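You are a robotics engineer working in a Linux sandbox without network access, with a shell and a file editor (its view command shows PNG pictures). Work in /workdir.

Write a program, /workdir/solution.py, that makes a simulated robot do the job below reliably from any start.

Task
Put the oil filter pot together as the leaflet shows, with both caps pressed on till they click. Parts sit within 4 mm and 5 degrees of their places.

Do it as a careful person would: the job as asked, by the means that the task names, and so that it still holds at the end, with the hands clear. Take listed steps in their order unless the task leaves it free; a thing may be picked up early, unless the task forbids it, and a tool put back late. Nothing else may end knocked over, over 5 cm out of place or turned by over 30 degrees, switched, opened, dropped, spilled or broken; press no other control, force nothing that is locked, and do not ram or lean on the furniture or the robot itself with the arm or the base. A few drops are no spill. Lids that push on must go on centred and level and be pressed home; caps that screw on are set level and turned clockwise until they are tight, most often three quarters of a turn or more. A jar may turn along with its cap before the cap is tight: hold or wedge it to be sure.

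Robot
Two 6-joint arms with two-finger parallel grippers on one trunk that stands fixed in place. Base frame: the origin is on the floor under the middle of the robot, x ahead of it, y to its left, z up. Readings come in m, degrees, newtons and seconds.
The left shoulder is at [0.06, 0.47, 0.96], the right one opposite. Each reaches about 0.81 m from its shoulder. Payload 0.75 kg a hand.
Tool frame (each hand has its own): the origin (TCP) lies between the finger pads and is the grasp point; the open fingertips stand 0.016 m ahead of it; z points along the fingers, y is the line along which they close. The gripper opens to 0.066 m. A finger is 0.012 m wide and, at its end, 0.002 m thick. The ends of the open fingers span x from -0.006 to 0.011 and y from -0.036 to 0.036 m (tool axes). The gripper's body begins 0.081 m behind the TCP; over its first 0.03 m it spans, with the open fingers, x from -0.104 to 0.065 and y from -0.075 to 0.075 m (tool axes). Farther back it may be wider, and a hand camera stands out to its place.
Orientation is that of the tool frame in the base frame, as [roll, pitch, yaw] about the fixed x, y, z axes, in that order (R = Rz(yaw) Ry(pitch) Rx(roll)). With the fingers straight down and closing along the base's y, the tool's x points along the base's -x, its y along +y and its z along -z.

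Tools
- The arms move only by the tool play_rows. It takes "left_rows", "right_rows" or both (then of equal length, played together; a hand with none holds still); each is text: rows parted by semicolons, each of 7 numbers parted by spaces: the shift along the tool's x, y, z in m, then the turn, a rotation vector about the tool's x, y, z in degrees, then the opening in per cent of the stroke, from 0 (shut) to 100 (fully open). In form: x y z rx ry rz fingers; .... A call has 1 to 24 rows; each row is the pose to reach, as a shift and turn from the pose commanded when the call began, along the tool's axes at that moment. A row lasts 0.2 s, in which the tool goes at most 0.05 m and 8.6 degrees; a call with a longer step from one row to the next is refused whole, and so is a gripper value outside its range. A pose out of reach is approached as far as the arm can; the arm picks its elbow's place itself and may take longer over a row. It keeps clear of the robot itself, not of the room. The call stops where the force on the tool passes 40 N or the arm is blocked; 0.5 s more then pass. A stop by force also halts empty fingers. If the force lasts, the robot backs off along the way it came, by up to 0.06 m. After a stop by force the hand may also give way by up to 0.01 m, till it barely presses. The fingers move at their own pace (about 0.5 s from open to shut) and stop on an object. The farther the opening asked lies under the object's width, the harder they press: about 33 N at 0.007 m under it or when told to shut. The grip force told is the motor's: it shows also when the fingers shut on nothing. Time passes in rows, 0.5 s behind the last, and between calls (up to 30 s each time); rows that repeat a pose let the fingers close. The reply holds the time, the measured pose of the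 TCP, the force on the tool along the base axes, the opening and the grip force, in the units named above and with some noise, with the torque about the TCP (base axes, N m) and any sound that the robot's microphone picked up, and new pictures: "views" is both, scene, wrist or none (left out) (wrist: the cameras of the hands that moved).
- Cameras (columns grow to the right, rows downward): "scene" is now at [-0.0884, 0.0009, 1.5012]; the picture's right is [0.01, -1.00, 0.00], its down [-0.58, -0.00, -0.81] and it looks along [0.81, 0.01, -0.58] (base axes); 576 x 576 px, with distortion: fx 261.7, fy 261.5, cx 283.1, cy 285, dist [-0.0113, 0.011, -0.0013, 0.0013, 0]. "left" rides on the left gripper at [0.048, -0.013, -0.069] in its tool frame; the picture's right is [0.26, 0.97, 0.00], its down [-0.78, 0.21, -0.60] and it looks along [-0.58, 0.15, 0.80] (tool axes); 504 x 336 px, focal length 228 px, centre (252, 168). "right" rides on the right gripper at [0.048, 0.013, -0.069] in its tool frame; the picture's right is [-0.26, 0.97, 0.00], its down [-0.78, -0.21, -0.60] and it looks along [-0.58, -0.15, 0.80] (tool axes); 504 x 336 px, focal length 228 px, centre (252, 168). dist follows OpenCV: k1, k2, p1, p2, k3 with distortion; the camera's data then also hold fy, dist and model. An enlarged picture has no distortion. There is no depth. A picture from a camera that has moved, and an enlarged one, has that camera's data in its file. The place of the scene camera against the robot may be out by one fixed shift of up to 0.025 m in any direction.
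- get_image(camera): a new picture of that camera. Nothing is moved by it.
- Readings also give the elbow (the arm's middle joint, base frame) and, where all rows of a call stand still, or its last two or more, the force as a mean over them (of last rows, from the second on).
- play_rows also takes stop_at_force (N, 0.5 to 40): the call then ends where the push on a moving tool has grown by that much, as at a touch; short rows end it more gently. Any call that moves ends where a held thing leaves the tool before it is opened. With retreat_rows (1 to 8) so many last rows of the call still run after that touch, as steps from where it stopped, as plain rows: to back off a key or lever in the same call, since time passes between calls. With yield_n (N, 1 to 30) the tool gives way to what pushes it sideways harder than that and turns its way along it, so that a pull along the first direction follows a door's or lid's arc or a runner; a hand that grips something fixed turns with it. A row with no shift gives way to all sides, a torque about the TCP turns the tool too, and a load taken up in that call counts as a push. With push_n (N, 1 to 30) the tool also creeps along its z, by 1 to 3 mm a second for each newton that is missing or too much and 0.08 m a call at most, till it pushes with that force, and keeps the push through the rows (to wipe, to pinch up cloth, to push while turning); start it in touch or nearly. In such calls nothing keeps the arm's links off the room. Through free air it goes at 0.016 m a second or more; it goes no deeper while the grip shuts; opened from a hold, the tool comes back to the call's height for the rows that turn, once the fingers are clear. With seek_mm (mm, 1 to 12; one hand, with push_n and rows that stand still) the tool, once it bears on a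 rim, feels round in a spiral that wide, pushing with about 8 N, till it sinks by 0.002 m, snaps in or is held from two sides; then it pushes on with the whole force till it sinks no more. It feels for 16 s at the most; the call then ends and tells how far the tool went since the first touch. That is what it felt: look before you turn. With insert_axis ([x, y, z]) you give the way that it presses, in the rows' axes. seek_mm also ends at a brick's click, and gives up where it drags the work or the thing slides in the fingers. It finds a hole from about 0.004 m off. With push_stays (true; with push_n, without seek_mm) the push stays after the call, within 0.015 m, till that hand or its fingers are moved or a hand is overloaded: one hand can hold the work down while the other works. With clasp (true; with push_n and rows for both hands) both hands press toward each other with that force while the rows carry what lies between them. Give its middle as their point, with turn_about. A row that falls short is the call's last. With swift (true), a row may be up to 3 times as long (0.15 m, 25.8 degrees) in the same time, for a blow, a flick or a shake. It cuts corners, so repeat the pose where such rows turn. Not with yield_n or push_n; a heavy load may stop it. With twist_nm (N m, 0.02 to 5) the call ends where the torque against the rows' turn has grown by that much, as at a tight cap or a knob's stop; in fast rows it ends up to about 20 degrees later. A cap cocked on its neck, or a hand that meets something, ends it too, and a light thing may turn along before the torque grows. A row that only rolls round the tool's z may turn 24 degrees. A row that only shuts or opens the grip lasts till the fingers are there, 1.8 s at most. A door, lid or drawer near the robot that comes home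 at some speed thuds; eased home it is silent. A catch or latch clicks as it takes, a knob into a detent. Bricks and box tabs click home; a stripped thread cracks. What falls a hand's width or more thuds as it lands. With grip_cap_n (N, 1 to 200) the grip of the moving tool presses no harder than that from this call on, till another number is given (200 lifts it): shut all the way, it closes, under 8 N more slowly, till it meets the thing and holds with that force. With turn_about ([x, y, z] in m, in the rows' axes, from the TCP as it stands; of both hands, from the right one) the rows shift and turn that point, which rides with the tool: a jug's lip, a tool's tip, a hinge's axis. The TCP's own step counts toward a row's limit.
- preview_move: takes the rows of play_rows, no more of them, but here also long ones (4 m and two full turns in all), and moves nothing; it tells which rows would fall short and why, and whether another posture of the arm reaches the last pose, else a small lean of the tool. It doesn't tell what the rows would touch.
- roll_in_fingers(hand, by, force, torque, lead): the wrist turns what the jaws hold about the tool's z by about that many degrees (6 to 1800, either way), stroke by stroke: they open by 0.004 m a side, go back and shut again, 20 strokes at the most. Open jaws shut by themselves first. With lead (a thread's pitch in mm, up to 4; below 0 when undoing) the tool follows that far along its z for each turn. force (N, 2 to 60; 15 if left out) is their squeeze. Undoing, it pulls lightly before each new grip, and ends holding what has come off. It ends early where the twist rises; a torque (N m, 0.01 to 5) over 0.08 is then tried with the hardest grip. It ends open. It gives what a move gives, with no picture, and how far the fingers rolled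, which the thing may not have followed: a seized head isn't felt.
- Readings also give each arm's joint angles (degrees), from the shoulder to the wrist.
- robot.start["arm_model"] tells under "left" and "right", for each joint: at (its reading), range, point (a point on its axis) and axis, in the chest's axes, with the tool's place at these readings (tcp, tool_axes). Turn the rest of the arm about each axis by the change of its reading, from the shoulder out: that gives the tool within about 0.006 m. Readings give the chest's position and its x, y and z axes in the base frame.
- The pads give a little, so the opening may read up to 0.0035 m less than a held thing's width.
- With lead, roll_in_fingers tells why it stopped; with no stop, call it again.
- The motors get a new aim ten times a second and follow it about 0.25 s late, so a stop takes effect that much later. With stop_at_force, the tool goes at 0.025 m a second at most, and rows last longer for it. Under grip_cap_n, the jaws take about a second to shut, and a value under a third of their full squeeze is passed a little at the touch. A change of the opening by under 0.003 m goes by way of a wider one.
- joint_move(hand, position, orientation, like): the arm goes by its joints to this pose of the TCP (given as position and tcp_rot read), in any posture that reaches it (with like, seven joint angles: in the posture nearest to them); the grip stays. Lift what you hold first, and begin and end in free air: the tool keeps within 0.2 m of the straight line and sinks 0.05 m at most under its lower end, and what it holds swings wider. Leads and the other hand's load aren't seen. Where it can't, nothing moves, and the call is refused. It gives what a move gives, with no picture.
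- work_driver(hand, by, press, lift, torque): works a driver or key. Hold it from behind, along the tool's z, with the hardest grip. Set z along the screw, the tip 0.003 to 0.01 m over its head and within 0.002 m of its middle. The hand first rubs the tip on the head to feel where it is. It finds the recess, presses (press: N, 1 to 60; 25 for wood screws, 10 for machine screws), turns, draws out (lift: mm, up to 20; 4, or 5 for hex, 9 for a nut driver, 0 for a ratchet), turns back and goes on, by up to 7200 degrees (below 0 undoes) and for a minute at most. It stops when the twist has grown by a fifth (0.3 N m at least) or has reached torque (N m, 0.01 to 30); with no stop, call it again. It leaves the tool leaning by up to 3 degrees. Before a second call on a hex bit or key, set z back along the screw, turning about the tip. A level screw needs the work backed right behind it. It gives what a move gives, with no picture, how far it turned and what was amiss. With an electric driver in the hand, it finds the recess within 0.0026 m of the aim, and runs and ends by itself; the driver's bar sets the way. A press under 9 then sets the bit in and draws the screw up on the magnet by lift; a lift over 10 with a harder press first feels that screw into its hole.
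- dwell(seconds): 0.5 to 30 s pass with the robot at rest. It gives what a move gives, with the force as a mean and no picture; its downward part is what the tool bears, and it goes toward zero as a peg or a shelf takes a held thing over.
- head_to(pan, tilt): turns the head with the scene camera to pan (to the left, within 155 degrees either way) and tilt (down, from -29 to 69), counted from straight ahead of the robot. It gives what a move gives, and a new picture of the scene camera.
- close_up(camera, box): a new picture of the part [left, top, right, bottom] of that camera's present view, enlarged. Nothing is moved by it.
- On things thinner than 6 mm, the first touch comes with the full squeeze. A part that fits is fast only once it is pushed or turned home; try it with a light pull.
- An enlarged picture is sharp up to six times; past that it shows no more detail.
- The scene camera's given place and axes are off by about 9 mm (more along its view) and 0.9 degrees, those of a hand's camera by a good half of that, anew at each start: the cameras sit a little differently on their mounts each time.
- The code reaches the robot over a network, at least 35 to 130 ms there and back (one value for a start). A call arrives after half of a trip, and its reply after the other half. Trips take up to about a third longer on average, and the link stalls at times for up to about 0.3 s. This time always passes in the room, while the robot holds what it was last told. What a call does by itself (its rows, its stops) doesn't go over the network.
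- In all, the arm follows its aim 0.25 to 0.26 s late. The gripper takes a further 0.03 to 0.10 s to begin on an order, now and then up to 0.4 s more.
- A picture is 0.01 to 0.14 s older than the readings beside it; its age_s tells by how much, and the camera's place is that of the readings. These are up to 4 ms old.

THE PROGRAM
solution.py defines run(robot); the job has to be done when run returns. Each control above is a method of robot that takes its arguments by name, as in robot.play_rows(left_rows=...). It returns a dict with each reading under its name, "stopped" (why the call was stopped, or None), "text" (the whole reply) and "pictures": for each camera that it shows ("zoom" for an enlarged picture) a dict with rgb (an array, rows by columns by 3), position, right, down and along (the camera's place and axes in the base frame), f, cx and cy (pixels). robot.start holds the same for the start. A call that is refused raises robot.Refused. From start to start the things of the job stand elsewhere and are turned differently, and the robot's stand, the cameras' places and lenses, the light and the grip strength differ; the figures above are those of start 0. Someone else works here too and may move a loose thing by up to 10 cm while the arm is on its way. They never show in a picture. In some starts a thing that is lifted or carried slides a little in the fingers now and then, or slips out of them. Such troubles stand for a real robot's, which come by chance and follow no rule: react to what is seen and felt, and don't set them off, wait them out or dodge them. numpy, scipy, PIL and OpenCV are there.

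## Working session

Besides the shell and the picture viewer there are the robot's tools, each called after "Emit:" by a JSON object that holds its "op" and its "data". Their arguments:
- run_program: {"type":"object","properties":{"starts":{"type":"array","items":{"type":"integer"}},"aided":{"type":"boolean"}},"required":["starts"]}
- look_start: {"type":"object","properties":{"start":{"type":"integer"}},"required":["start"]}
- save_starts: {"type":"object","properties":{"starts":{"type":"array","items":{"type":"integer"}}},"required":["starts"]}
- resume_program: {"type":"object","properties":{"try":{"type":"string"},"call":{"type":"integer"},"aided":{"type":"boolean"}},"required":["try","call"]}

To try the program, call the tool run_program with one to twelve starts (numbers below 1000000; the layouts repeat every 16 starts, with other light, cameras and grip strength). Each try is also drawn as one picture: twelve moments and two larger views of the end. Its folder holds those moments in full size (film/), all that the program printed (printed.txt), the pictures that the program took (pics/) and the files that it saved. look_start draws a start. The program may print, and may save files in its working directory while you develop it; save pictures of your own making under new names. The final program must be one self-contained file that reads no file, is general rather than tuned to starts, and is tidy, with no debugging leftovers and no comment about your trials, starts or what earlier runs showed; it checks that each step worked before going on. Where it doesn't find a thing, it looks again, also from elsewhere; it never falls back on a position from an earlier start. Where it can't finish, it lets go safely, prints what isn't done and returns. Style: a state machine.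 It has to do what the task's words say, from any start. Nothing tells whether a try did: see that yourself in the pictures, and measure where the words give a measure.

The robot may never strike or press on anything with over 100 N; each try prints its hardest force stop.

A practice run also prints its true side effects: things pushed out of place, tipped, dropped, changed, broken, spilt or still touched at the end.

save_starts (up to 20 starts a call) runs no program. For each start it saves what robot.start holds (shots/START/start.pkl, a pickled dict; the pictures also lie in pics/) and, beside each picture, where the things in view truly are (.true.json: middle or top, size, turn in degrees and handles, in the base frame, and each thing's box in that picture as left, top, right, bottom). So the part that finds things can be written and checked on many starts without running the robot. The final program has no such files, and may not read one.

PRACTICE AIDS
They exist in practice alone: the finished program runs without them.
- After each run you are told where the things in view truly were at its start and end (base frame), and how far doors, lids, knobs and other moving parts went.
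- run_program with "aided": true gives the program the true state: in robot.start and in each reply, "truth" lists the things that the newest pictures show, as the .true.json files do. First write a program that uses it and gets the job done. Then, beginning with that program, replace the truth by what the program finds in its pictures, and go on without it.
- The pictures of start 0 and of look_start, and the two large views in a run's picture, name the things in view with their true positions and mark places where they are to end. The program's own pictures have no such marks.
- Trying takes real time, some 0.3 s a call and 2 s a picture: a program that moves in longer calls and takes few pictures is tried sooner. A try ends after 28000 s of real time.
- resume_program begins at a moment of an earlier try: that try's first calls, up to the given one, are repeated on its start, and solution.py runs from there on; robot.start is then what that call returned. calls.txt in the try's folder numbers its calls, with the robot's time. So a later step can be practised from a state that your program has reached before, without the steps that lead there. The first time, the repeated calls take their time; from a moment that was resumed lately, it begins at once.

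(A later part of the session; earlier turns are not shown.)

```bash
cd /workdir; cat src/50_finding.py src/55_scene.py
```

```text
# ---------------------------------------------------------------- finding things in pictures

BOARD_HALF = np.array([0.1, 0.47])
WORK_AREA = np.array([(0.22, -0.56), (0.74, 0.72)])
SIGHT = 0.5
# A circle on each part, as radius and height in mm, that shows its colour.
PAINT = {'pot': (66.2, 90), 'bowl': (63.5, 72.5), 'strainer': (61.5, 17), 'lid': (61.5, 11), 'support disc': (21.5, 9.5),
         'felt ring': (18, 10.5), 'cartridge': (17, 18.5), 'clamp cap': (10, 14.5), 'spout cap': (6, 18.5)}


class Board:
    """The board, with the middle of its top as the origin."""

    @staticmethod
    def beside(points):
        return (np.abs(points[:, :2]) - BOARD_HALF).max(1)

    @classmethod
    def blocks(cls, points, eye, slack):
        """Which points beside the board its edge hides from an eye."""
        at_top = points + (eye - points) * points[:, 2:] / (points[:, 2:] - eye[2])
        return (points[:, 2] < 0) & (cls.beside(points) > 0) & (cls.beside(at_top) < slack)


def unhidden(view, points, others):
    """Which points show in the view, given the (shape, pose) of the things that may stand before them."""
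    free = view.shows(view.project(points))
    for shape, pose in others:
        back = inverse(pose)
        free[free] = ~shape.blocks(apply(back, points[free]), apply(back, view.eye), 1.5 * MM)
    return free


def visible_outline(view, shape, others=()):
    def outline(pose):
        points, tangents = shape.edges(apply(inverse(pose), view.eye), 4 * view.pixel_size(pose[:3, 3]))
        free = unhidden(view, apply(pose, points), others)
        return points[free], tangents[free], free.mean() if len(free) else 0.0
    return outline


def settle_on_edges(view, shape, start, expected, spread, others=(), reach=4):
    reaches = [r for r in (14, 10, 7, 5, 4, 3) if r <= reach] + [2, 2]
    return fit_outline(view, visible_outline(view, shape, others), start, expected, spread, reaches)


def refine(view, shape, expected, error, tilt, others):
    """Fit a body that lies within some error (m) and tilt (degrees) of where it is expected."""
    view = view.coarse(expected[:3, 3], shape.ripple)
    points, tangents, _ = visible_outline(view, shape, others)(expected)
    if len(points) < 12:
        return Fit(expected)
    points, tangents = apply(expected, points), tangents @ expected[:3, :3].T
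    middle = points.mean(0)
    pixel, axes = view.pixel_size(middle), turn_onto(UP, unit(middle - view.eye))
    slack = int(np.clip(round(error / pixel / 12), 1, 3))
    deep = 2 * slack * pixel * np.linalg.norm(middle - view.eye) / shape.radius
    across = span(error, 1.5 * slack * pixel)
    shifts = lattice(across, across, span(error, deep)) @ axes.T
    scores = view.edge_scores(points, tangents, shifts, slack) - 0.08 * (shifts ** 2).sum(1) / error ** 2
    fits = [settle_on_edges(view, shape, shifted(expected, shifts[i]), expected, [error] * 3 + [tilt, tilt, 1], others,
                            2 * slack + 3) for i in peaks(shifts @ axes[:, :2], scores, 2, 5 * slack * pixel)]
    return max(fits, key=lambda fit: fit.support)


def pose_vector(pose):
    """Place and tilt of a turned body."""
    return np.r_[pose[:3, 3], np.degrees([-pose[1, 2], pose[0, 2]])]


def combine(expected, spreads, sightings):
    """The poses of some bodies in one arm's frame that agree best with the sightings of both hands' cameras.

    sightings holds (index of the body, its radius, the eye, the fit, whether that eye is the other arm's).
    """
    count, centre = len(expected), expected[0][:3, 3]
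    information = np.diag(1 / np.r_[np.ravel(spreads), [0.008] * 3, [0.8] * 2] ** 2)
    pull = np.zeros(len(information))
    for index, radius, eye, fit, foreign in sightings:
        ray, lever = fit.pose[:3, 3] - eye, fit.pose[:3, 3] - centre
        noise = fit.covariance[:5, :5] + np.diag(np.array([0.25 * MM] * 3 + [0.3] * 2) ** 2)
        noise[:3, :3] += np.outer(ray, ray) * (0.2 * MM / radius) ** 2
        design = np.zeros((5, len(pull)))
        design[:, 5 * index:5 * index + 5] = np.eye(5)
        if foreign:
            design[:, -5:] = np.eye(5)
            design[:3, -2:] = np.radians(np.cross(np.eye(3)[:2], lever)).T
        weight = design.T @ np.linalg.inv(noise)
        information += weight @ design
        pull += weight @ (pose_vector(fit.pose) - pose_vector(expected[index]))
    steps = np.linalg.solve(information, pull).reshape(-1, 5)[:count]
    return [frame(pose[:3, 3] + step[:3], turn([*step[3:], 0]) @ pose[:3, :3]) for pose, step in zip(expected, steps)]


def paint_of(view, name, pose, others=()):
    """Median colour of a part's face, and how speckled it is; None where it doesn't show."""
    local, eye = circle(*np.array(PAINT[name]) * MM, 72), apply(inverse(pose), view.eye)
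    faces = unit(local * [1, 1, 0]) if name == 'pot' else UP
    points = apply(pose, local[~SHAPES[name].blocks(local, eye, -0.4 * MM) & ((unit(eye - local) * faces).sum(1) > 0.2)])
    colours = view.colours(points[unhidden(view, points, others)])
    if len(colours) < 8:
        return None
    light = colours.sum(1)
    return np.median(colours, 0) + 1, np.percentile(np.abs(light[2:] - light[:-2]), 80) / (np.percentile(light, 80) + 30)


def sweep(view, shape, feet, rotation, slack):
    """Score a shape's outline at each of these places. Gives the places that are in sight, and their scores.

    The edges that run across the outline's length are scored apart, so that a straight line doesn't pass for it.
    """
    tops = feet + rotation[:, 2] * shape.height
    feet = feet[view.frames(view.project(tops), -10) & (np.linalg.norm(tops - view.eye, axis=1) < SIGHT)]
    tiles = np.floor(feet[:, :2] / 0.07) @ [1000, 1]
    scores = np.zeros(len(feet))
    for tile in np.unique(tiles):
        middle = feet[tiles == tile].mean(0)
        points, tangents = shape.edges(rotation.T @ (view.eye - middle), 3 * view.pixel_size(middle))
        keep = np.linspace(0, len(points) - 1, min(len(points), 56)).astype(int)
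        points, tangents = points[keep] @ rotation.T, tangents[keep] @ rotation.T
        normals = view.normals(points + middle, tangents)[1]
        order = np.argsort(np.abs(normals @ np.linalg.eigh(normals.T @ normals)[1][:, 1]))
        across, along = (view.edge_scores(points[group], tangents[group], feet[tiles == tile], slack)
                         for group in np.split(order, [len(order) // 3]))
        scores[tiles == tile] = (across + along + 2 * np.minimum(across, along)) / 4
    return feet, scores


def work_area(step, heights):
    return lattice(*[np.arange(low, high, step) for low, high in WORK_AREA.T], heights)


def is_red(colour):
    return colour[0] > 0.9 * (colour[1] + colour[2]) + 15


def rough_sightings(view, name):
    """Where a large part may stand in a view whose camera pose isn't calibrated yet."""
    shape = BODIES[name]
    feet, scores = sweep(view, shape, work_area(0.006, BOARD_Z + span(0.036, 0.012)), np.eye(3), 2)
    found = []
    for i in peaks(feet[:, :2], scores, 4, 0.02):
        if scores[i] < 0.2:
            break
        fit = settle_on_edges(view, shape, frame(feet[i]), frame(feet[i]), [0.02] * 3 + [6, 6, 1], reach=7)
        paint = paint_of(view, name, fit.pose) if fit.support > 0.55 and fit.seen > 0.5 else None
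        if paint and is_red(paint[0]) == (name in ('pot', 'lid')) and abs(fit.pose[2, 3] - BOARD_Z) < 0.04 \
                and angle_between(fit.pose[:3, 2], UP) < 11:
            found.append(Sighting(view, name, fit))
    return found


class Sighting:
    """A part as one picture shows it. It keeps its place before the camera when the arm is calibrated anew."""

    def __init__(self, view, name, fit):
        self.view, self.name, self.fit = view, name, fit
        self.before_camera = inverse(view.pose) @ fit.pose
        self.score = fit.score

    @property
    def pose(self):
        return self.view.pose @ self.before_camera


def calibrate(hands, stands):
    """Find the errors of the joint readings by which each part stands level on the board in all of its sightings.

    stands holds a list of sightings for each part. Gives the parts' places.
    """
    arm_noise = np.diag(np.array([1.5 * MM] * 3 + [0.5] * 2) ** 2)
    whiten = {s: np.linalg.cholesky(np.linalg.inv(s.fit.covariance[:5, :5] + arm_noise)).T for g in stands for s in g}
    spread = np.tile([2.5] * 6 + [4 * MM] * 3, len(hands))

    def misfits(x):
        errors = dict(zip(hands, (x[:len(spread)] * spread).reshape(-1, 9)))
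        rows = [x[:len(spread)]]
        for group, place in zip(stands, x[len(spread):].reshape(-1, 2)):
            for s in group:
                hand = s.view.hand
                pose = hand.true_pose(s.view.joints, errors[hand]) @ hand.mount @ s.before_camera
                off = whiten[s] @ (pose_vector(pose) - (*place, BOARD_Z, 0, 0))
                rows.append(off / (1 + off @ off / 12) ** 0.25)
        return np.concatenate(rows)

    start = np.r_[np.concatenate([hand.errors for hand in hands]) / spread,
                  np.ravel([group[0].pose[:2, 3] for group in stands])]
    x = least_squares(misfits, start, x_scale='jac', max_nfev=15).x
    for hand, errors in zip(hands, (x[:len(spread)] * spread).reshape(-1, 9)):
        hand.errors = errors
    return [np.array([*place, BOARD_Z]) for place in x[len(spread):].reshape(-1, 2)]


# ---------------------------------------------------------------- the scene

class Scene:
    """What is known of the board and of the parts, and the means to find it out.

    fitted lists the parts that are in place. The pose of a lost part only tells where it was last.
    """

    def __init__(self, hands):
        self.hands = hands
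        self.poses, self.fitted, self.lost = {}, [], set()
        self.board, self.wood, self.surveyed = None, {}, []

    @property
    def pending(self):
        return [name for name in SEATS if name not in self.fitted]

    @property
    def crown(self):
        """The uppermost large part of the pot as it stands."""
        return [name for name in ['pot', *self.fitted] if name in LARGE][-1]

    def partner(self, hand):
        return next(other for other in self.hands if other is not hand)

    def place(self, name):
        return self.poses[name][:3, 3]

    @property
    def unsure(self):
        return self.lost.union(self.fitted if 'pot' in self.lost else ())

    def others(self, *names):
        return [((ROAMING if name in self.unsure else SHAPES)[name], pose)
                for name, pose in self.poses.items() if name not in names]

    def sure_others(self, *names):
        return self.others(*names, *self.unsure)

    def before(self, view, *names):
        """What may stand before these parts in a view."""
        return self.sure_others(*names) + view.bystanders + [(Board, self.board)] * (self.board is not None)

    def put(self, name, pose):
        self.poses[name] = pose
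        self.lost.discard(name)
        self.poses.update({part: seat_pose(self.poses['pot'], part) for part in self.fitted})

    def fit(self, name):
        self.fitted.append(name)
        self.put(name, seat_pose(self.poses['pot'], name))

    def supposing(self, name, pose):
        """A copy of the scene with one part elsewhere."""
        scene = copy(self)
        scene.poses, scene.fitted, scene.lost = dict(self.poses), list(self.fitted), set(self.lost)
        scene.put(name, pose)
        return scene

    # -- the first survey

    def find_large(self, views):
        """Find the large parts, and calibrate the arms on them."""
        rough = [s for view in views for name in LARGE for s in rough_sightings(view, name)]
        stands = {}
        while rough:
            def company(seed):
                near = [s for s in rough if s.name == seed.name and level_distance(s.pose, seed.pose) < 0.06]
                return list({s.view: s for s in sorted(near, key=lambda s: s.score)}.values())[::-1]
            group = max(map(company, rough), key=lambda group: sum(s.score ** 3 for s in group))
            stands[group[0].name] = group
            rough = [s for s in rough if s.name not in stands and level_distance(s.pose, group[0].pose) > 0.1]
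        for reach in (7, 4, None):
            stands = {name: group for name, group in stands.items() if group}
            if not stands:
                return
            places = calibrate(self.hands, list(stands.values()))
            self.poses = {name: frame(place) for name, place in zip(stands, places)}
            for view in views:
                view.pose = view.hand.true_pose(view.joints) @ view.hand.mount
            if reach:
                stands = {name: self.sightings(views, name, reach) for name in stands}

    def sightings(self, views, name, reach):
        found, pose = [], self.poses[name]
        others = [(BODIES[other], p) for other, p in self.poses.items() if other != name]
        for view in views:
            if np.linalg.norm(pose[:3, 3] - view.eye) < SIGHT + 0.05:
                fit = settle_on_edges(view, BODIES[name], pose, pose, [0.02] * 3 + [6, 6, 1], others, reach)
                if fit.support > 0.55 and fit.seen > 0.45:
                    found.append(Sighting(view, name, fit))
        return found

    def find_spout(self, views, habit=0.0):
        """Turn the pot's model until spout and handle lie where the pictures show them, the one red and the other not.

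        habit is what it counts for that the pot has kept its turn.
        """
        shape, angles = SHAPES['pot'], np.arange(0, 360, 2)
        spout, handle = (sample_line(a, b, 8)[0] for a, b, _ in shape.tubes[1::2])
        scores = habit * np.exp(-(wrap(angles - bearing(self.poses['pot'][:, 0])) / 12) ** 2)
        for view in (view for view in views if np.linalg.norm(self.place('pot') - view.eye) < SIGHT + 0.05):
            crown = self.poses[self.crown]
            fit = refine(view, BODIES[self.crown], crown, 0.008, 0.5, self.before(view, self.crown))
            place = self.place('pot') + (fit.pose - crown)[:3, 3] * (fit.support > 0.55 and fit.seen > 0.4)
            others = self.before(view, 'pot') + [(BODIES['pot'], frame(place))]
            for k, angle in enumerate(angles):
                pose = frame(place, about_z(angle))
                points, tangents = join(side_lines(shape.tubes, apply(inverse(pose), view.eye), 0.006))
                points = apply(pose, np.vstack([spout, handle, points]))
                free = unhidden(view, points, others)
                wrong = is_red(view.rgb[view.index(view.project(points[:16]))].T.astype(float)) != (np.arange(16) < 8)
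                scores[k] -= 0.03 * np.sum(wrong & free[:16])
                if free[16:].any():
                    scores[k] += free[16:].mean() * view.edge_scores(
                        points[16:][free[16:]], tangents[free[16:]] @ pose[:3, :3].T, np.zeros((1, 3)), 2)[0]
        note('spout', angles[scores.argmax()], scores.max().round(2), scores[np.abs(wrap(angles - angles[scores.argmax()])) > 20].max().round(2))
        self.put('pot', frame(self.place('pot'), about_z(angles[scores.argmax()])))

    def find_board(self, views):
        """Lay the board's rectangle where it is brighter inside than just outside.

        Parts may hide most of its ends, so it counts too that it lies evenly under the pot and under the row of parts.
        """
        cell, best = 0.0025, -np.inf
        across, along = span(0.25, cell), span(0.75, 4 * cell)
        wide, long, strip = int(2 * BOARD_HALF[0] / cell), int(2 * BOARD_HALF[1] / 4 / cell), 6
        views = [view.without([apply(pose, shape.skin) for shape, pose in self.others()]) for view in views]
        for yaw in span(3, 0.5):
            origin = frame((*self.place('pot')[:2], BOARD_Z), about_z(yaw))
            light = top_view(views, apply(origin, lattice(across, along, [0]))).reshape(len(across), -1)
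            sides, ends = steps_in(light, strip), steps_in(light.T, 2).T
            sides = cv2.boxFilter(sides, -1, (long, 1), normalize=False)
            ends = cv2.boxFilter(ends, -1, (1, wide), normalize=False) / 4
            near, far = np.roll(sides, wide // 2, 0), -np.roll(sides, -wide // 2, 0)
            right, left = np.roll(ends, long // 2, 1), -np.roll(ends, -long // 2, 1)
            scores = near + far + 2 * np.minimum(near, far) + 2 * (right + left)
            row = [apply(inverse(origin), self.place(name))[1] for name in self.poses]
            for middle in (0, (min(row) + max(row)) / 2):
                scores -= np.interp(np.abs(along - middle), (0.01, 0.04, 0.2), (0, 5, 12))
            scores[np.abs(across) > 0.1] = -np.inf
            if scores.max() > best:
                i, j = np.unravel_index(scores.argmax(), scores.shape)
                best, self.board = scores.max(), origin @ frame((across[i], along[j], 0))

    def learn_colours(self, views):
        """The board's colour in each camera is the measure for all others."""
        points = apply(self.board, lattice(span(0.085, 0.017), span(0.45, 0.015), [0]))
        for hand in self.hands:
            colours = [view.colours(points[unhidden(view, points, self.others())]) for view in views if view.hand is hand]
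            self.wood[hand.side] = np.median(np.vstack(colours), 0) + 1

    def chances(self, name, spots):
        """How likely a lost part is at each spot: near where it was last, or where the first pictures didn't reach."""
        chances = np.interp(Board.beside(apply(inverse(self.board), spots)), (0.045, 0.1), (0.07, 0.005))
        if name in self.poses:
            away = np.linalg.norm((spots - self.place(name))[:, :2], axis=1)
            return chances + np.interp(away, (0.02, 0.05, 0.11, 0.15), (8, 1, 1, 0))
        for view in self.surveyed:
            chances[unhidden(view, spots, self.sure_others()) & (np.linalg.norm(spots - view.eye, axis=1) < SIGHT)] *= 0.7
        return chances

    # -- loose parts

    def resting_places(self, name, step, around=None, radius=None):
        """The ways a part can lie, as (rotation, feet): flat on board or counter, or aslant on the board's edge.

        A part that is fitted goes wherever the pot can.
        """
        shape, height = (BODIES['pot'], home_height(name) * MM) if name in self.fitted else (BODIES[name], 0)
        if around is None:
            feet = work_area(step, [BOARD_Z])
        else:
            feet = lattice(around[0] + span(radius, step), around[1] + span(radius, step), [BOARD_Z])
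        out = Board.beside(apply(inverse(self.board), feet))
        ways = [(np.eye(3), np.vstack([feet[out < 0.008],
                                       feet[out > shape.foot_radius - 0.01] - UP * (BOARD_Z - COUNTER_Z)]))]
        for side in (1, -1):
            for tilt in (15, 20, 26, 33, 41) if name in SMALL else (6, 8, 11):
                angle = np.radians(tilt)
                out = (BOARD_Z - COUNTER_Z) / np.tan(angle) - shape.foot_radius * np.cos(angle)
                if -0.004 < out < shape.foot_radius:
                    feet = lattice(side * (BOARD_HALF[0] + out + span(0.009, step)), span(BOARD_HALF[1], step),
                                   [COUNTER_Z - BOARD_Z + shape.foot_radius * np.sin(angle)])
                    ways.append((self.board[:3, :3] @ about_y(side * tilt), apply(self.board, feet)))
        for rotation, feet in ways:
            feet = feet[apply(inverse(self.board), feet)[:, 0] > -0.145]
            if around is not None:
                feet = feet[np.linalg.norm(feet[:, :2] - around[:2], axis=1) < radius]
            for other, pose in self.sure_others(name):
                feet = feet[other.distance(apply(inverse(pose), feet + UP * 0.008)) > 0.5 * min(shape.radius, 0.03)]
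            if len(feet):
                yield rotation, feet + rotation[:, 2] * height

    def recognise(self, view, name, around=None, radius=None, doubt=0.0):
        """The fits of a part in a view that have its outline and its colour, the best first."""
        shape, others = BODIES[name], self.before(view, name)
        view = view if around is None else view.coarse(around, shape.ripple)
        pixel = 0.0015 if around is None else view.pixel_size(around)
        step = float(np.clip(5 * pixel, 0.001, 0.003))
        slack = int(np.clip(round(0.6 * step / pixel), 1, 4))
        poses, scores = [], []
        for rotation, feet in self.resting_places(name, step, around, radius):
            feet, score = sweep(view, shape, feet, rotation, slack)
            best = peaks(feet, score, 5, shape.radius / 2)
            poses += [frame(feet[i], rotation) for i in best]
            scores += list(score[best])
        poses = [poses[i] for i in peaks(np.reshape(poses, (-1, 4, 4))[:, :3, 3], np.array(scores), 5, 0.003)]
        fits = [refine(view, shape, pose, 0.007, 2, others) if name in LARGE else
                settle_on_edges(view, shape, pose, pose, [0.004, 0.004, 0.002, 2.5, 2.5, 1], others, 2 * slack + 2)
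                for pose in poses]
        return sorted((fit for fit in fits if self.accepts(view, name, fit, doubt)), key=lambda fit: -fit.score)

    def pinpoint(self, view, name, pose):
        """A part's pose in a view that shows closely where it is expected; None if it isn't there."""
        poses = [fit.pose for fit in self.recognise(view, name, pose[:3, 3], 0.02)[:1]] + [pose]
        fits = [refine(view, BODIES[name], start, 0.005, 1.5, self.before(view, name)) for start in poses]
        fits = [fit for fit in fits if fit.support > 0.55 and self.accepts(view, name, fit)]
        if not fits:
            return None
        found = max(fits, key=lambda fit: fit.score).pose
        return frame(found[:3, 3], turn_onto(pose[:3, 2], found[:3, 2]) @ pose[:3, :3])

    def accepts(self, view, name, fit, doubt=0.0):
        return min(fit.support - 0.45, fit.least - 0.2, fit.seen - 0.4) > -doubt and self.looks_like(view, name, fit.pose)

    def looks_like(self, view, name, pose):
        paint = paint_of(view, name, pose, self.before(view, name))
        if paint is None:
            return name == 'pot'
        if name in LARGE:
            return is_red(paint[0]) == (name in ('pot', 'lid'))
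        (red, green, blue), speckle = paint[0] / self.wood[view.hand.side], paint[1]
        if speckle > 0.25:
            return name == 'support disc' and blue > red
        return {'felt ring': green > 0.85 and blue > red,
                'cartridge': green < 0.85 and blue > red,
                'clamp cap': red > 0.7 and blue < 0.75 * red and green > 0.45 * red,
                'spout cap': green < 1.15 and blue > 0.9 * red}.get(name, False)

    def find_small(self, views, name):
        """Put a small part where the most views agree on it. It counts as lost unless they show it clearly."""
        fits, most = [], 0.0
        for view in views:
            fits.append(self.recognise(view, name))
            for fit in (fit for group in fits for fit in group):
                votes = 0.01 * fit.score + sum(
                    max([other.score ** 3 for other in group if level_distance(other.pose, fit.pose) < 0.012], default=0)
                    for group in fits)
                if votes > most:
                    best, most = fit, votes
            if most > 1:
                break
        if most > 0.1:
            self.poses[name] = best.pose
        if most < 0.35:
            self.lost.add(name)
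        note('votes', name, len(fits), round(most, 2))


def top_view(views, points):
    """The mean logarithm of the brightness with which the views show these points; nan where none does."""
    total, count = np.zeros(len(points)), np.zeros(len(points))
    for view in views:
        pixels = view.project(points)
        shown = view.shows(pixels) & (np.linalg.norm(points - view.eye, axis=1) < SIGHT + 0.1)
        total[shown] += np.log(view.rgb[view.index(pixels[shown])][:, 1] + 20.0)
        count += shown
    return np.where(count > 0, total / np.maximum(count, 1), np.nan)


def steps_in(light, strip):
    """How much brighter the strip after each row is than the strip before it."""
    rise = sum(np.roll(light, -k, 0) - np.roll(light, k, 0) for k in range(1, strip + 1)) / strip
    return np.clip(np.nan_to_num(rise), -0.6, 0.6)
```

```bash
cd /workdir; cat src/70_plans.py src/25_leaflet.py
```

```text
# ---------------------------------------------------------------- how each part is taken and carried

@dataclass(frozen=True)
class Handling:
    """In mm: the width that is gripped and the opening for it, the heights on the part that the fingertips may have,
    the top of the gripped face, how far back the hand waits, and how far from the part's axis it grips."""
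    width: float
    opening: float
    tips: tuple
    top: float
    back_off: float = 45
    offsets: tuple = (0,)


HANDLING = {
    'pot': Handling(3.3, 30, (98,), 124.5, 60, (-63.9, 63.9)),
    'bowl': Handling(12, 30, (28, 34), 46, 65),
    'support disc': Handling(54, 66, (1.2,), 9),
    'felt ring': Handling(54, 66, (1.2,), 10),
    'cartridge': Handling(53.5, 66, (3,), 18),
    'clamp cap': Handling(34, 52, (3,), 14),
    'strainer': Handling(13.4, 34, (10, 15), 30, 55),
    'lid': Handling(29.4, 50, (36,), 51),
    'spout cap': Handling(23, 43, (4,), 18),
}
TURNS = np.array([frame(rotation=about_z(angle)) for angle in range(0, 360, 10)])
# Ways of working are compared by their cost in lean, reach and room. One that costs more than this is awkward.
AWKWARD = 9


@dataclass
class Option:
    """A hand with the tool's pose on a part, what one end of a carry costs with these, and the part's pose there."""
    cost: float
    hand: Hand
    grip: np.ndarray
    pose: np.ndarray


@dataclass
class Plan:
    """A part to be carried: by which hand, with which pose in it, from and to which pose, and whether to its seat."""
    name: str
    hand: Hand
    in_hand: np.ndarray
    start: np.ndarray
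    goal: np.ndarray
    final: bool
    cost: float

    @classmethod
    def of(cls, name, pick, goal, final, cost):
        return cls(name, pick.hand, inverse(pick.grip), pick.pose, goal, final, cost)

    @property
    def part(self):
        """The part's pose while it is held."""
        return self.hand.pose @ self.in_hand

    @property
    def hold(self):
        return Option(0, self.hand, inverse(self.in_hand), self.part)

    def swivels(self):
        """Poses that the held part may have if it has turned between the fingers."""
        pinch = frame((PINCH_X, 0, TIP_Z / 2))
        return [self.hand.pose @ pinch @ frame(rotation=about_y(angle)) @ inverse(pinch) @ self.in_hand
                for angle in span(36, 12)]

    def tool_for(self, pose):
        return pose @ inverse(self.in_hand)


def cheapest(choices):
    return min((choice for choice in choices if choice and choice.cost < np.inf), key=lambda c: c.cost, default=None)


@lru_cache(maxsize=None)
def grips(name):
    """The tool's poses in a part's frame, each to be turned about its axis, with what their lean costs."""
    handling, found = HANDLING[name], []
    for lean, tip, offset in product(range(-30, 56, 5), handling.tips, handling.offsets):
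        rotation, angle = tool_rotation(0, lean), np.radians(lean)
        lead = np.clip((handling.top - tip) / 2 * np.tan(angle), -5, 5)
        on_part = np.array([0, offset, tip + (5 - abs(lead)) * abs(np.sin(angle))]) * MM
        found.append((frame(on_part - rotation @ (PINCH_X + lead * MM, 0, TIP_Z), rotation),
                      ((lean - 2) / 22) ** 2 + (tip - handling.tips[0]) / 4))
    return sorted(found, key=lambda option: option[1])


def backed_off(tools, name, share=1.0):
    return shifted(tools, unit(UP - tools[..., :3, 2]) * HANDLING[name].back_off * MM * share)


def strain(scene, hand, name, stages, bodies):
    """What each of some short ways of the tool costs in reach and in room; infinite where it can't be done.

    stages holds the tool poses of all the ways, first at their lower ends and last at their upper ones.
    """
    leeways = np.minimum(hand.leeway(stages[0]), hand.leeway(stages[-1]))
    costs = np.where(leeways > -1, np.interp(leeways, (-1, 2, 14), (12, 2.6, 0)), np.inf)
    for index, tools in enumerate(stages):
        able = costs < np.inf
        if able.any():
            rooms = clearance(scene, hand, tools[able], HANDLING[name].opening * MM, bodies)
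            cramped = np.interp(rooms / MM, (0, 3, 10 + 4 * index), (9, 1.4 - 0.25 * index, 0))
            costs[able] += np.where(rooms > 0, cramped, np.inf)
    return costs


def pick_costs(scene, hand, name, tools):
    return strain(scene, hand, name, [backed_off(tools, name, share) for share in (0, 0.45, 1)], scene.others())


def easiest_pick(scene, hand, name, grip):
    poses = scene.poses[name] @ TURNS
    costs = pick_costs(scene, hand, name, poses @ grip)
    return Option(costs.min(), hand, grip, poses[costs.argmin()])


def easiest_fit(scene, hand, name, grip):
    """The easiest way to bring a part to its seat with this grip. A ring is let go as low as the fingers have room."""
    seat, pot = SEATS[name], scene.poses['pot']
    earlier = list(SEATS)[:list(SEATS).index(name)]
    bodies = scene.others(*earlier, name) + [(SHAPES[other], seat_pose(pot, other)) for other in earlier if other in LARGE]
    height = seat.home
    if seat.release:
        heights = np.r_[np.arange(seat.home + 3, seat.release, 3), seat.release]
        skin = apply(grip, hand_shape(round(STROKE / MM)).skin)
        rooms = [SHAPES['bowl'].distance(skin + UP * (h - SEATS['bowl'].home) * MM).min() for h in heights]
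        height = next((h for h, room in zip(heights, rooms) if room > 3.5 * MM), seat.release)
    poses = seat_pose(pot, name, height) @ TURNS
    stages = [raised(poses @ grip, share * (seat.entry + HEADROOM - height) * MM) for share in (0, 0.45, 1)]
    costs = strain(scene, hand, name, stages, bodies)
    return Option(costs.min() + (height - seat.home) / 25, hand, grip, poses[costs.argmin()])


def options(easiest, scene, name):
    """The ways to pick a part, or to fit it, with their lean counted in; the easiest first."""
    found = []
    for (grip, leaning), hand in product(grips(name), scene.hands):
        found.append(easiest(scene, hand, name, grip))
        found[-1].cost += leaning
    return sorted((option for option in found if option.cost < np.inf), key=lambda option: option.cost)


def onward(scene, name, ways, share=1.0):
    """Which of these ways is the easiest when it also has to reach the part where it lies: the sum, the way, the pick."""
    best = np.inf, None, None
    for way in ways:
        if way.cost >= best[0]:
            break
        pick = easiest_pick(scene, way.hand, name, way.grip)
        if way.cost + share * pick.cost < best[0]:
            best = way.cost + share * pick.cost, way, pick
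    return best


def pot_way(scene, pose):
    """The poses through which the pot slides to this one."""
    return [blend(scene.poses['pot'], pose, share) for share in np.linspace(0, 1, 7)]


def free_spots(name, scene, pot=None):
    """The places on the board where a part would stand free, also of the pot's way to a pose, and the room round each."""
    radius = SHAPES[name].radius
    spots = apply(scene.board, lattice(span(BOARD_HALF[0] - 0.6 * radius - 0.02, 0.02), span(0.42, 0.02), [0]))
    bodies = scene.others(name) + [(SHAPES['pot'], pose) for pose in ([] if pot is None else pot_way(scene, pot))]
    skins = np.vstack([apply(pose, shape.skin) for shape, pose in bodies])
    rooms = np.linalg.norm(spots[:, None, :2] - skins[:, :2], axis=2).min(1) - radius
    return spots[rooms > 0.012], rooms[rooms > 0.012]


def plan_direct(scene, name):
    """The easiest way to bring a part to its seat in one go."""
    best = None
    for (grip, leaning), hand in product(grips(name), scene.hands):
        if best and leaning + 1.5 > best.cost:
            break
        fit = easiest_fit(scene, hand, name, grip)
        if fit.cost < np.inf:
            pick = easiest_pick(scene, hand, name, grip)
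            best = cheapest([best, Plan.of(name, pick, fit.pose, True, pick.cost + fit.cost + leaning)])
    return best


def plan_relay(scene, later, name, picks):
    """The easiest way to put a part by, on a spot from which it can go to its seat once the scene is as it is later."""
    fits, best = options(easiest_fit, later, name) if picks else [], None
    if not fits:
        return None
    spots, rooms = free_spots(name, scene, later.poses['pot'])
    reach = np.max([np.linalg.norm((spots - way.hand.shoulder)[:, :2], axis=1) for way in (picks[0], fits[0])], 0)
    distances = np.linalg.norm(spots - scene.place(name), axis=1)
    merits = np.minimum(rooms, 0.06) - 2 * np.maximum(reach - 0.52, 0) - 0.1 * distances
    for spot in (frame(spots[k]) for k in peaks(spots, merits, 8, 0.03)):
        if best and best.cost < picks[0].cost + fits[0].cost + 1.5:
            break
        second = onward(later.supposing(name, spot), name, fits)[0]
        if second + picks[0].cost < (best.cost if best else np.inf):
            first, pick, down = onward(scene.supposing(name, spot), name, picks, 0.5)
            best = cheapest([best, pick and Plan.of(name, pick, down.pose, False, first + second)])
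    return best


def plan_part(scene, name, content=AWKWARD, thorough=False):
    """The easiest way to bring a part to its seat; unless that is easy enough, to a spot from which it goes better.

    If thorough, the room along the whole way counts, not only that at its ends.
    """
    direct = plan_direct(scene, name)
    if direct and thorough:
        above = (SEATS[name].entry + HEADROOM) * MM - (direct.goal - scene.poses['pot'])[2, 3]
        ends = [raised(direct.tool_for(direct.start), 0.02), raised(direct.tool_for(direct.goal), above)]
        spare = route(scene, direct.hand, ends, HANDLING[name].width * MM, scene.others(name), direct)[1]
        direct.cost += np.interp(spare, (-0.04, -0.012), (12, 0))
    if direct and direct.cost < content:
        return direct
    relay = plan_relay(scene, scene, name, options(easiest_pick, scene, name))
    return relay if relay and (not direct or relay.cost + 2.5 < direct.cost) else direct


def plan_held(scene, plan):
    """Where the part that a hand holds can go with the grip that it has."""
    fit = easiest_fit(scene, plan.hand, plan.name, plan.hold.grip)
    if fit.cost < np.inf:
        return Plan.of(plan.name, plan.hold, fit.pose, True, fit.cost)
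    return plan_relay(scene, scene, plan.name, [plan.hold])


def plan_set_aside(scene, plan):
    """The nearest free spot for the part that a hand holds; failing that, the one that it came from."""
    spots = free_spots(plan.name, scene)[0]
    for spot in spots[np.argsort(np.linalg.norm(spots - plan.start[:3, 3], axis=1))][:40]:
        down = easiest_pick(scene.supposing(plan.name, frame(spot)), plan.hand, plan.name, plan.hold.grip)
        if down.cost < AWKWARD:
            return Plan.of(plan.name, plan.hold, down.pose, False, down.cost)
    return Plan.of(plan.name, plan.hold, plan.start, False, AWKWARD)


# -- the pot is slid to where the arms can reach into it and get at every part

def at_its_turn(scene, name):
    """The scene as it will be when this part is next."""
    scene = scene.supposing('pot', scene.poses['pot'])
    for earlier in scene.pending[:scene.pending.index(name)]:
        scene.fit(earlier)
    return scene


def plan_pot(scene, pose):
    """The easiest way to slide the empty pot to another pose."""
    best, later = None, scene.supposing('pot', pose)
    for (grip, leaning), hand in product(grips('pot'), scene.hands):
        if best and leaning > best.cost:
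            break
        costs = sum(pick_costs(then, hand, 'pot', then.poses['pot'] @ TURNS @ grip) for then in (scene, later)) + leaning
        grip = TURNS[costs.argmin()] @ grip
        best = cheapest([best, Plan('pot', hand, inverse(grip), scene.poses['pot'], pose, False, costs.min())])
    return best


def in_the_way(scene, pose):
    """The loose parts that the pot would come too near on its way to this pose, or that it would overhang there."""
    backs = np.array([inverse(on_way) for on_way in pot_way(scene, pose)])
    rooms = {name: SHAPES['pot'].distance(apply_each(backs @ scene.poses[name], SHAPES[name].skin)).min(1)
             for name in scene.pending}
    above = {name: SHAPES['pot'].distance(apply(backs[-1] @ raised(scene.poses[name], 0.05), SHAPES[name].skin)).min()
             for name in scene.pending}
    return [name for name, room in rooms.items() if room.min() < min(0.014, room[0] - 0.002) or above[name] < 0.008]


def pot_places(scene, boxed_in):
    """Poses for the pot on the board, in three lists with the most promising first: where one hand can fill it while
    the other looks on, where it gives room to pick a part that is now boxed in, and where one hand fills it alone."""
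    pot = scene.poses['pot']
    hands = sorted(scene.hands, key=lambda hand: np.linalg.norm(hand.shoulder - scene.place('bowl')))
    along = apply(inverse(scene.board), pot[:3, 3])[1]
    spots = apply(scene.board, lattice(span(0.038, 0.038), along + span(0.25, 0.025), [0]))
    ways = {name: options(easiest_pick, scene.supposing('pot', raised(pot, 1)), name)[:2] for name in boxed_in}

    def hides(pose, name):
        away = min((scene.place(name)[:2] - hand.shoulder[:2] for hand in hands), key=np.linalg.norm)
        stretch = max(np.linalg.norm(away) - 0.55, 0)
        return np.linalg.norm(scene.place(name)[:2] - 0.4 * stretch * unit(away) - pose[:2, 3]) < 0.11 + 0.25 * stretch

    central, clearings, remote = lists = [], [], []
    for pose in (frame(spot, about_z(bearing(pot[:, 0]) + yaw)) for spot in spots for yaw in span(50, 25)):
        filling, covering = (np.linalg.norm((pose[:3, 3] - hand.shoulder)[:2]) for hand in hands)
        (distance, angle), blocking = separation(pose, pot), in_the_way(scene, pose)
        then = scene.supposing('pot', pose)
        picks = [min([AWKWARD] + [easiest_pick(then, way.hand, name, way.grip).cost for way in ways[name]])
                 for name in boxed_in]
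        effort = 4 * distance + angle / 60 + 1.5 * len(blocking) + sum(picks)
        bother = np.interp(filling, (0.54, 0.58, 0.62), (0, 1.4, 12)) + 12 * np.clip(covering - 0.63, 0, 0.08) \
            + sum(hides(pose, name) for name in SMALL)
        if min(filling, covering) < 0.6:
            (central if max(filling, covering) < 0.85 and filling < 0.6 else remote).append((effort + bother, pose))
        if min(picks, default=AWKWARD) < AWKWARD:
            clearings.append((effort, pose))
    return [[pose for _, pose in sorted(places, key=lambda place: place[0])[:40]] for places in lists]


def rehearse(scene, pose, names, picks, limit=AWKWARD):
    """What fitting the parts would cost with the pot at a pose, and the relays that must come before it goes there.

    picks holds the ways to pick each part now, or is None if the pot stays. A part that can't be fitted is put first
    in names.
    """
    total, relays, blocking = 0, [], in_the_way(scene, pose) if picks else []
    for name in list(names):
        later = at_its_turn(scene.supposing('pot', pose), name)
        plan = None if name in blocking else plan_part(later, name)
        if picks and not (plan and plan.cost < AWKWARD):
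            relay = plan_relay(scene, later, name, picks[name])
            plan = cheapest([plan, relay])
            if relay and plan is relay:
                scene, relays = scene.supposing(name, relay.goal), [*relays, relay]
        if not plan or plan.cost > (limit if plan.final else limit + 7):
            names.insert(0, names.pop(names.index(name)))
            return np.inf, []
        total += plan.cost + 2 * (not plan.final)
    return total, relays


def plan_ahead(scene, intended):
    """What has to be moved next, before the bowl goes in, so that every part can be fitted; and where the pot is to
    stand in the end. A pose that was intended for it before is kept if it will do. Gives no plan if none helps."""
    names, pot = scene.pending, scene.poses['pot']
    arrived = intended is not None and level_distance(pot, intended) < 0.02
    if rehearse(scene, pot, names, None, AWKWARD + 5 * arrived)[0] < np.inf:
        return None, intended
    picks = {name: options(easiest_pick, scene, name) for name in names}
    boxed_in = [name for name in names if not picks[name] or picks[name][0].cost > AWKWARD]
    central, clearings, remote = pot_places(scene, boxed_in)
    for places in ([intended] * (intended is not None and not arrived), central, clearings, remote):
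        courses, passing = [], places is clearings
        for pose in places:
            cost, relays = rehearse(scene, pose, in_the_way(scene, pose) if passing else names, picks)
            move = plan_pot(scene, pose) if cost < np.inf else None
            if move and (move.cost < AWKWARD or not passing):
                courses.append((cost + move.cost, [*relays, move][0], None if passing else pose))
            if len(courses) == (1 if passing else 3):
                break
        if courses:
            return min(courses, key=lambda course: course[0])[1:]
    return None, None


# ---------------------------------------------------------------- the leaflet: what goes where, in which order

@dataclass(frozen=True)
class Seat:
    """The part that takes another, and how much play that one has on it. Heights are those of its foot above the pot's
    foot, in mm: when it is home, when it first could touch, and the highest from which it may slide home by itself."""
    host: str
    play: float
    home: float
    entry: float
    release: float = None
    out: float = 0


SEATS = {
    'bowl': Seat('pot', 8, 55.5, 124.5),
    'support disc': Seat('bowl', 3.5, 59.5, 107.8, 100),
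    'felt ring': Seat('bowl', 3.5, 68.5, 107.8, 100),
    'cartridge': Seat('bowl', 3.5, 78.5, 107.8, 100),
    'clamp cap': Seat('bowl', 3.2, 97, 107.8),
    'strainer': Seat('bowl', 5, 114, 127.5),
    'lid': Seat('strainer', 1.8, 123.4, 130.5),
    'spout cap': Seat('spout', 2, 102, SPOUT_TOP, out=SPOUT_OUT),
}
LARGE = ('pot', 'bowl', 'strainer', 'lid')
SMALL = ('support disc', 'felt ring', 'cartridge', 'clamp cap', 'spout cap')
CAPS = ('clamp cap', 'spout cap')
# How far above its entry a part is brought in, in mm.
HEADROOM = 20


def home_height(name):
    return SEATS[name].home if name in SEATS else 0


def seat_pose(pot, name, height=None):
    return pot @ frame(np.array([SEATS[name].out, 0, SEATS[name].home if height is None else height]) * MM)
```

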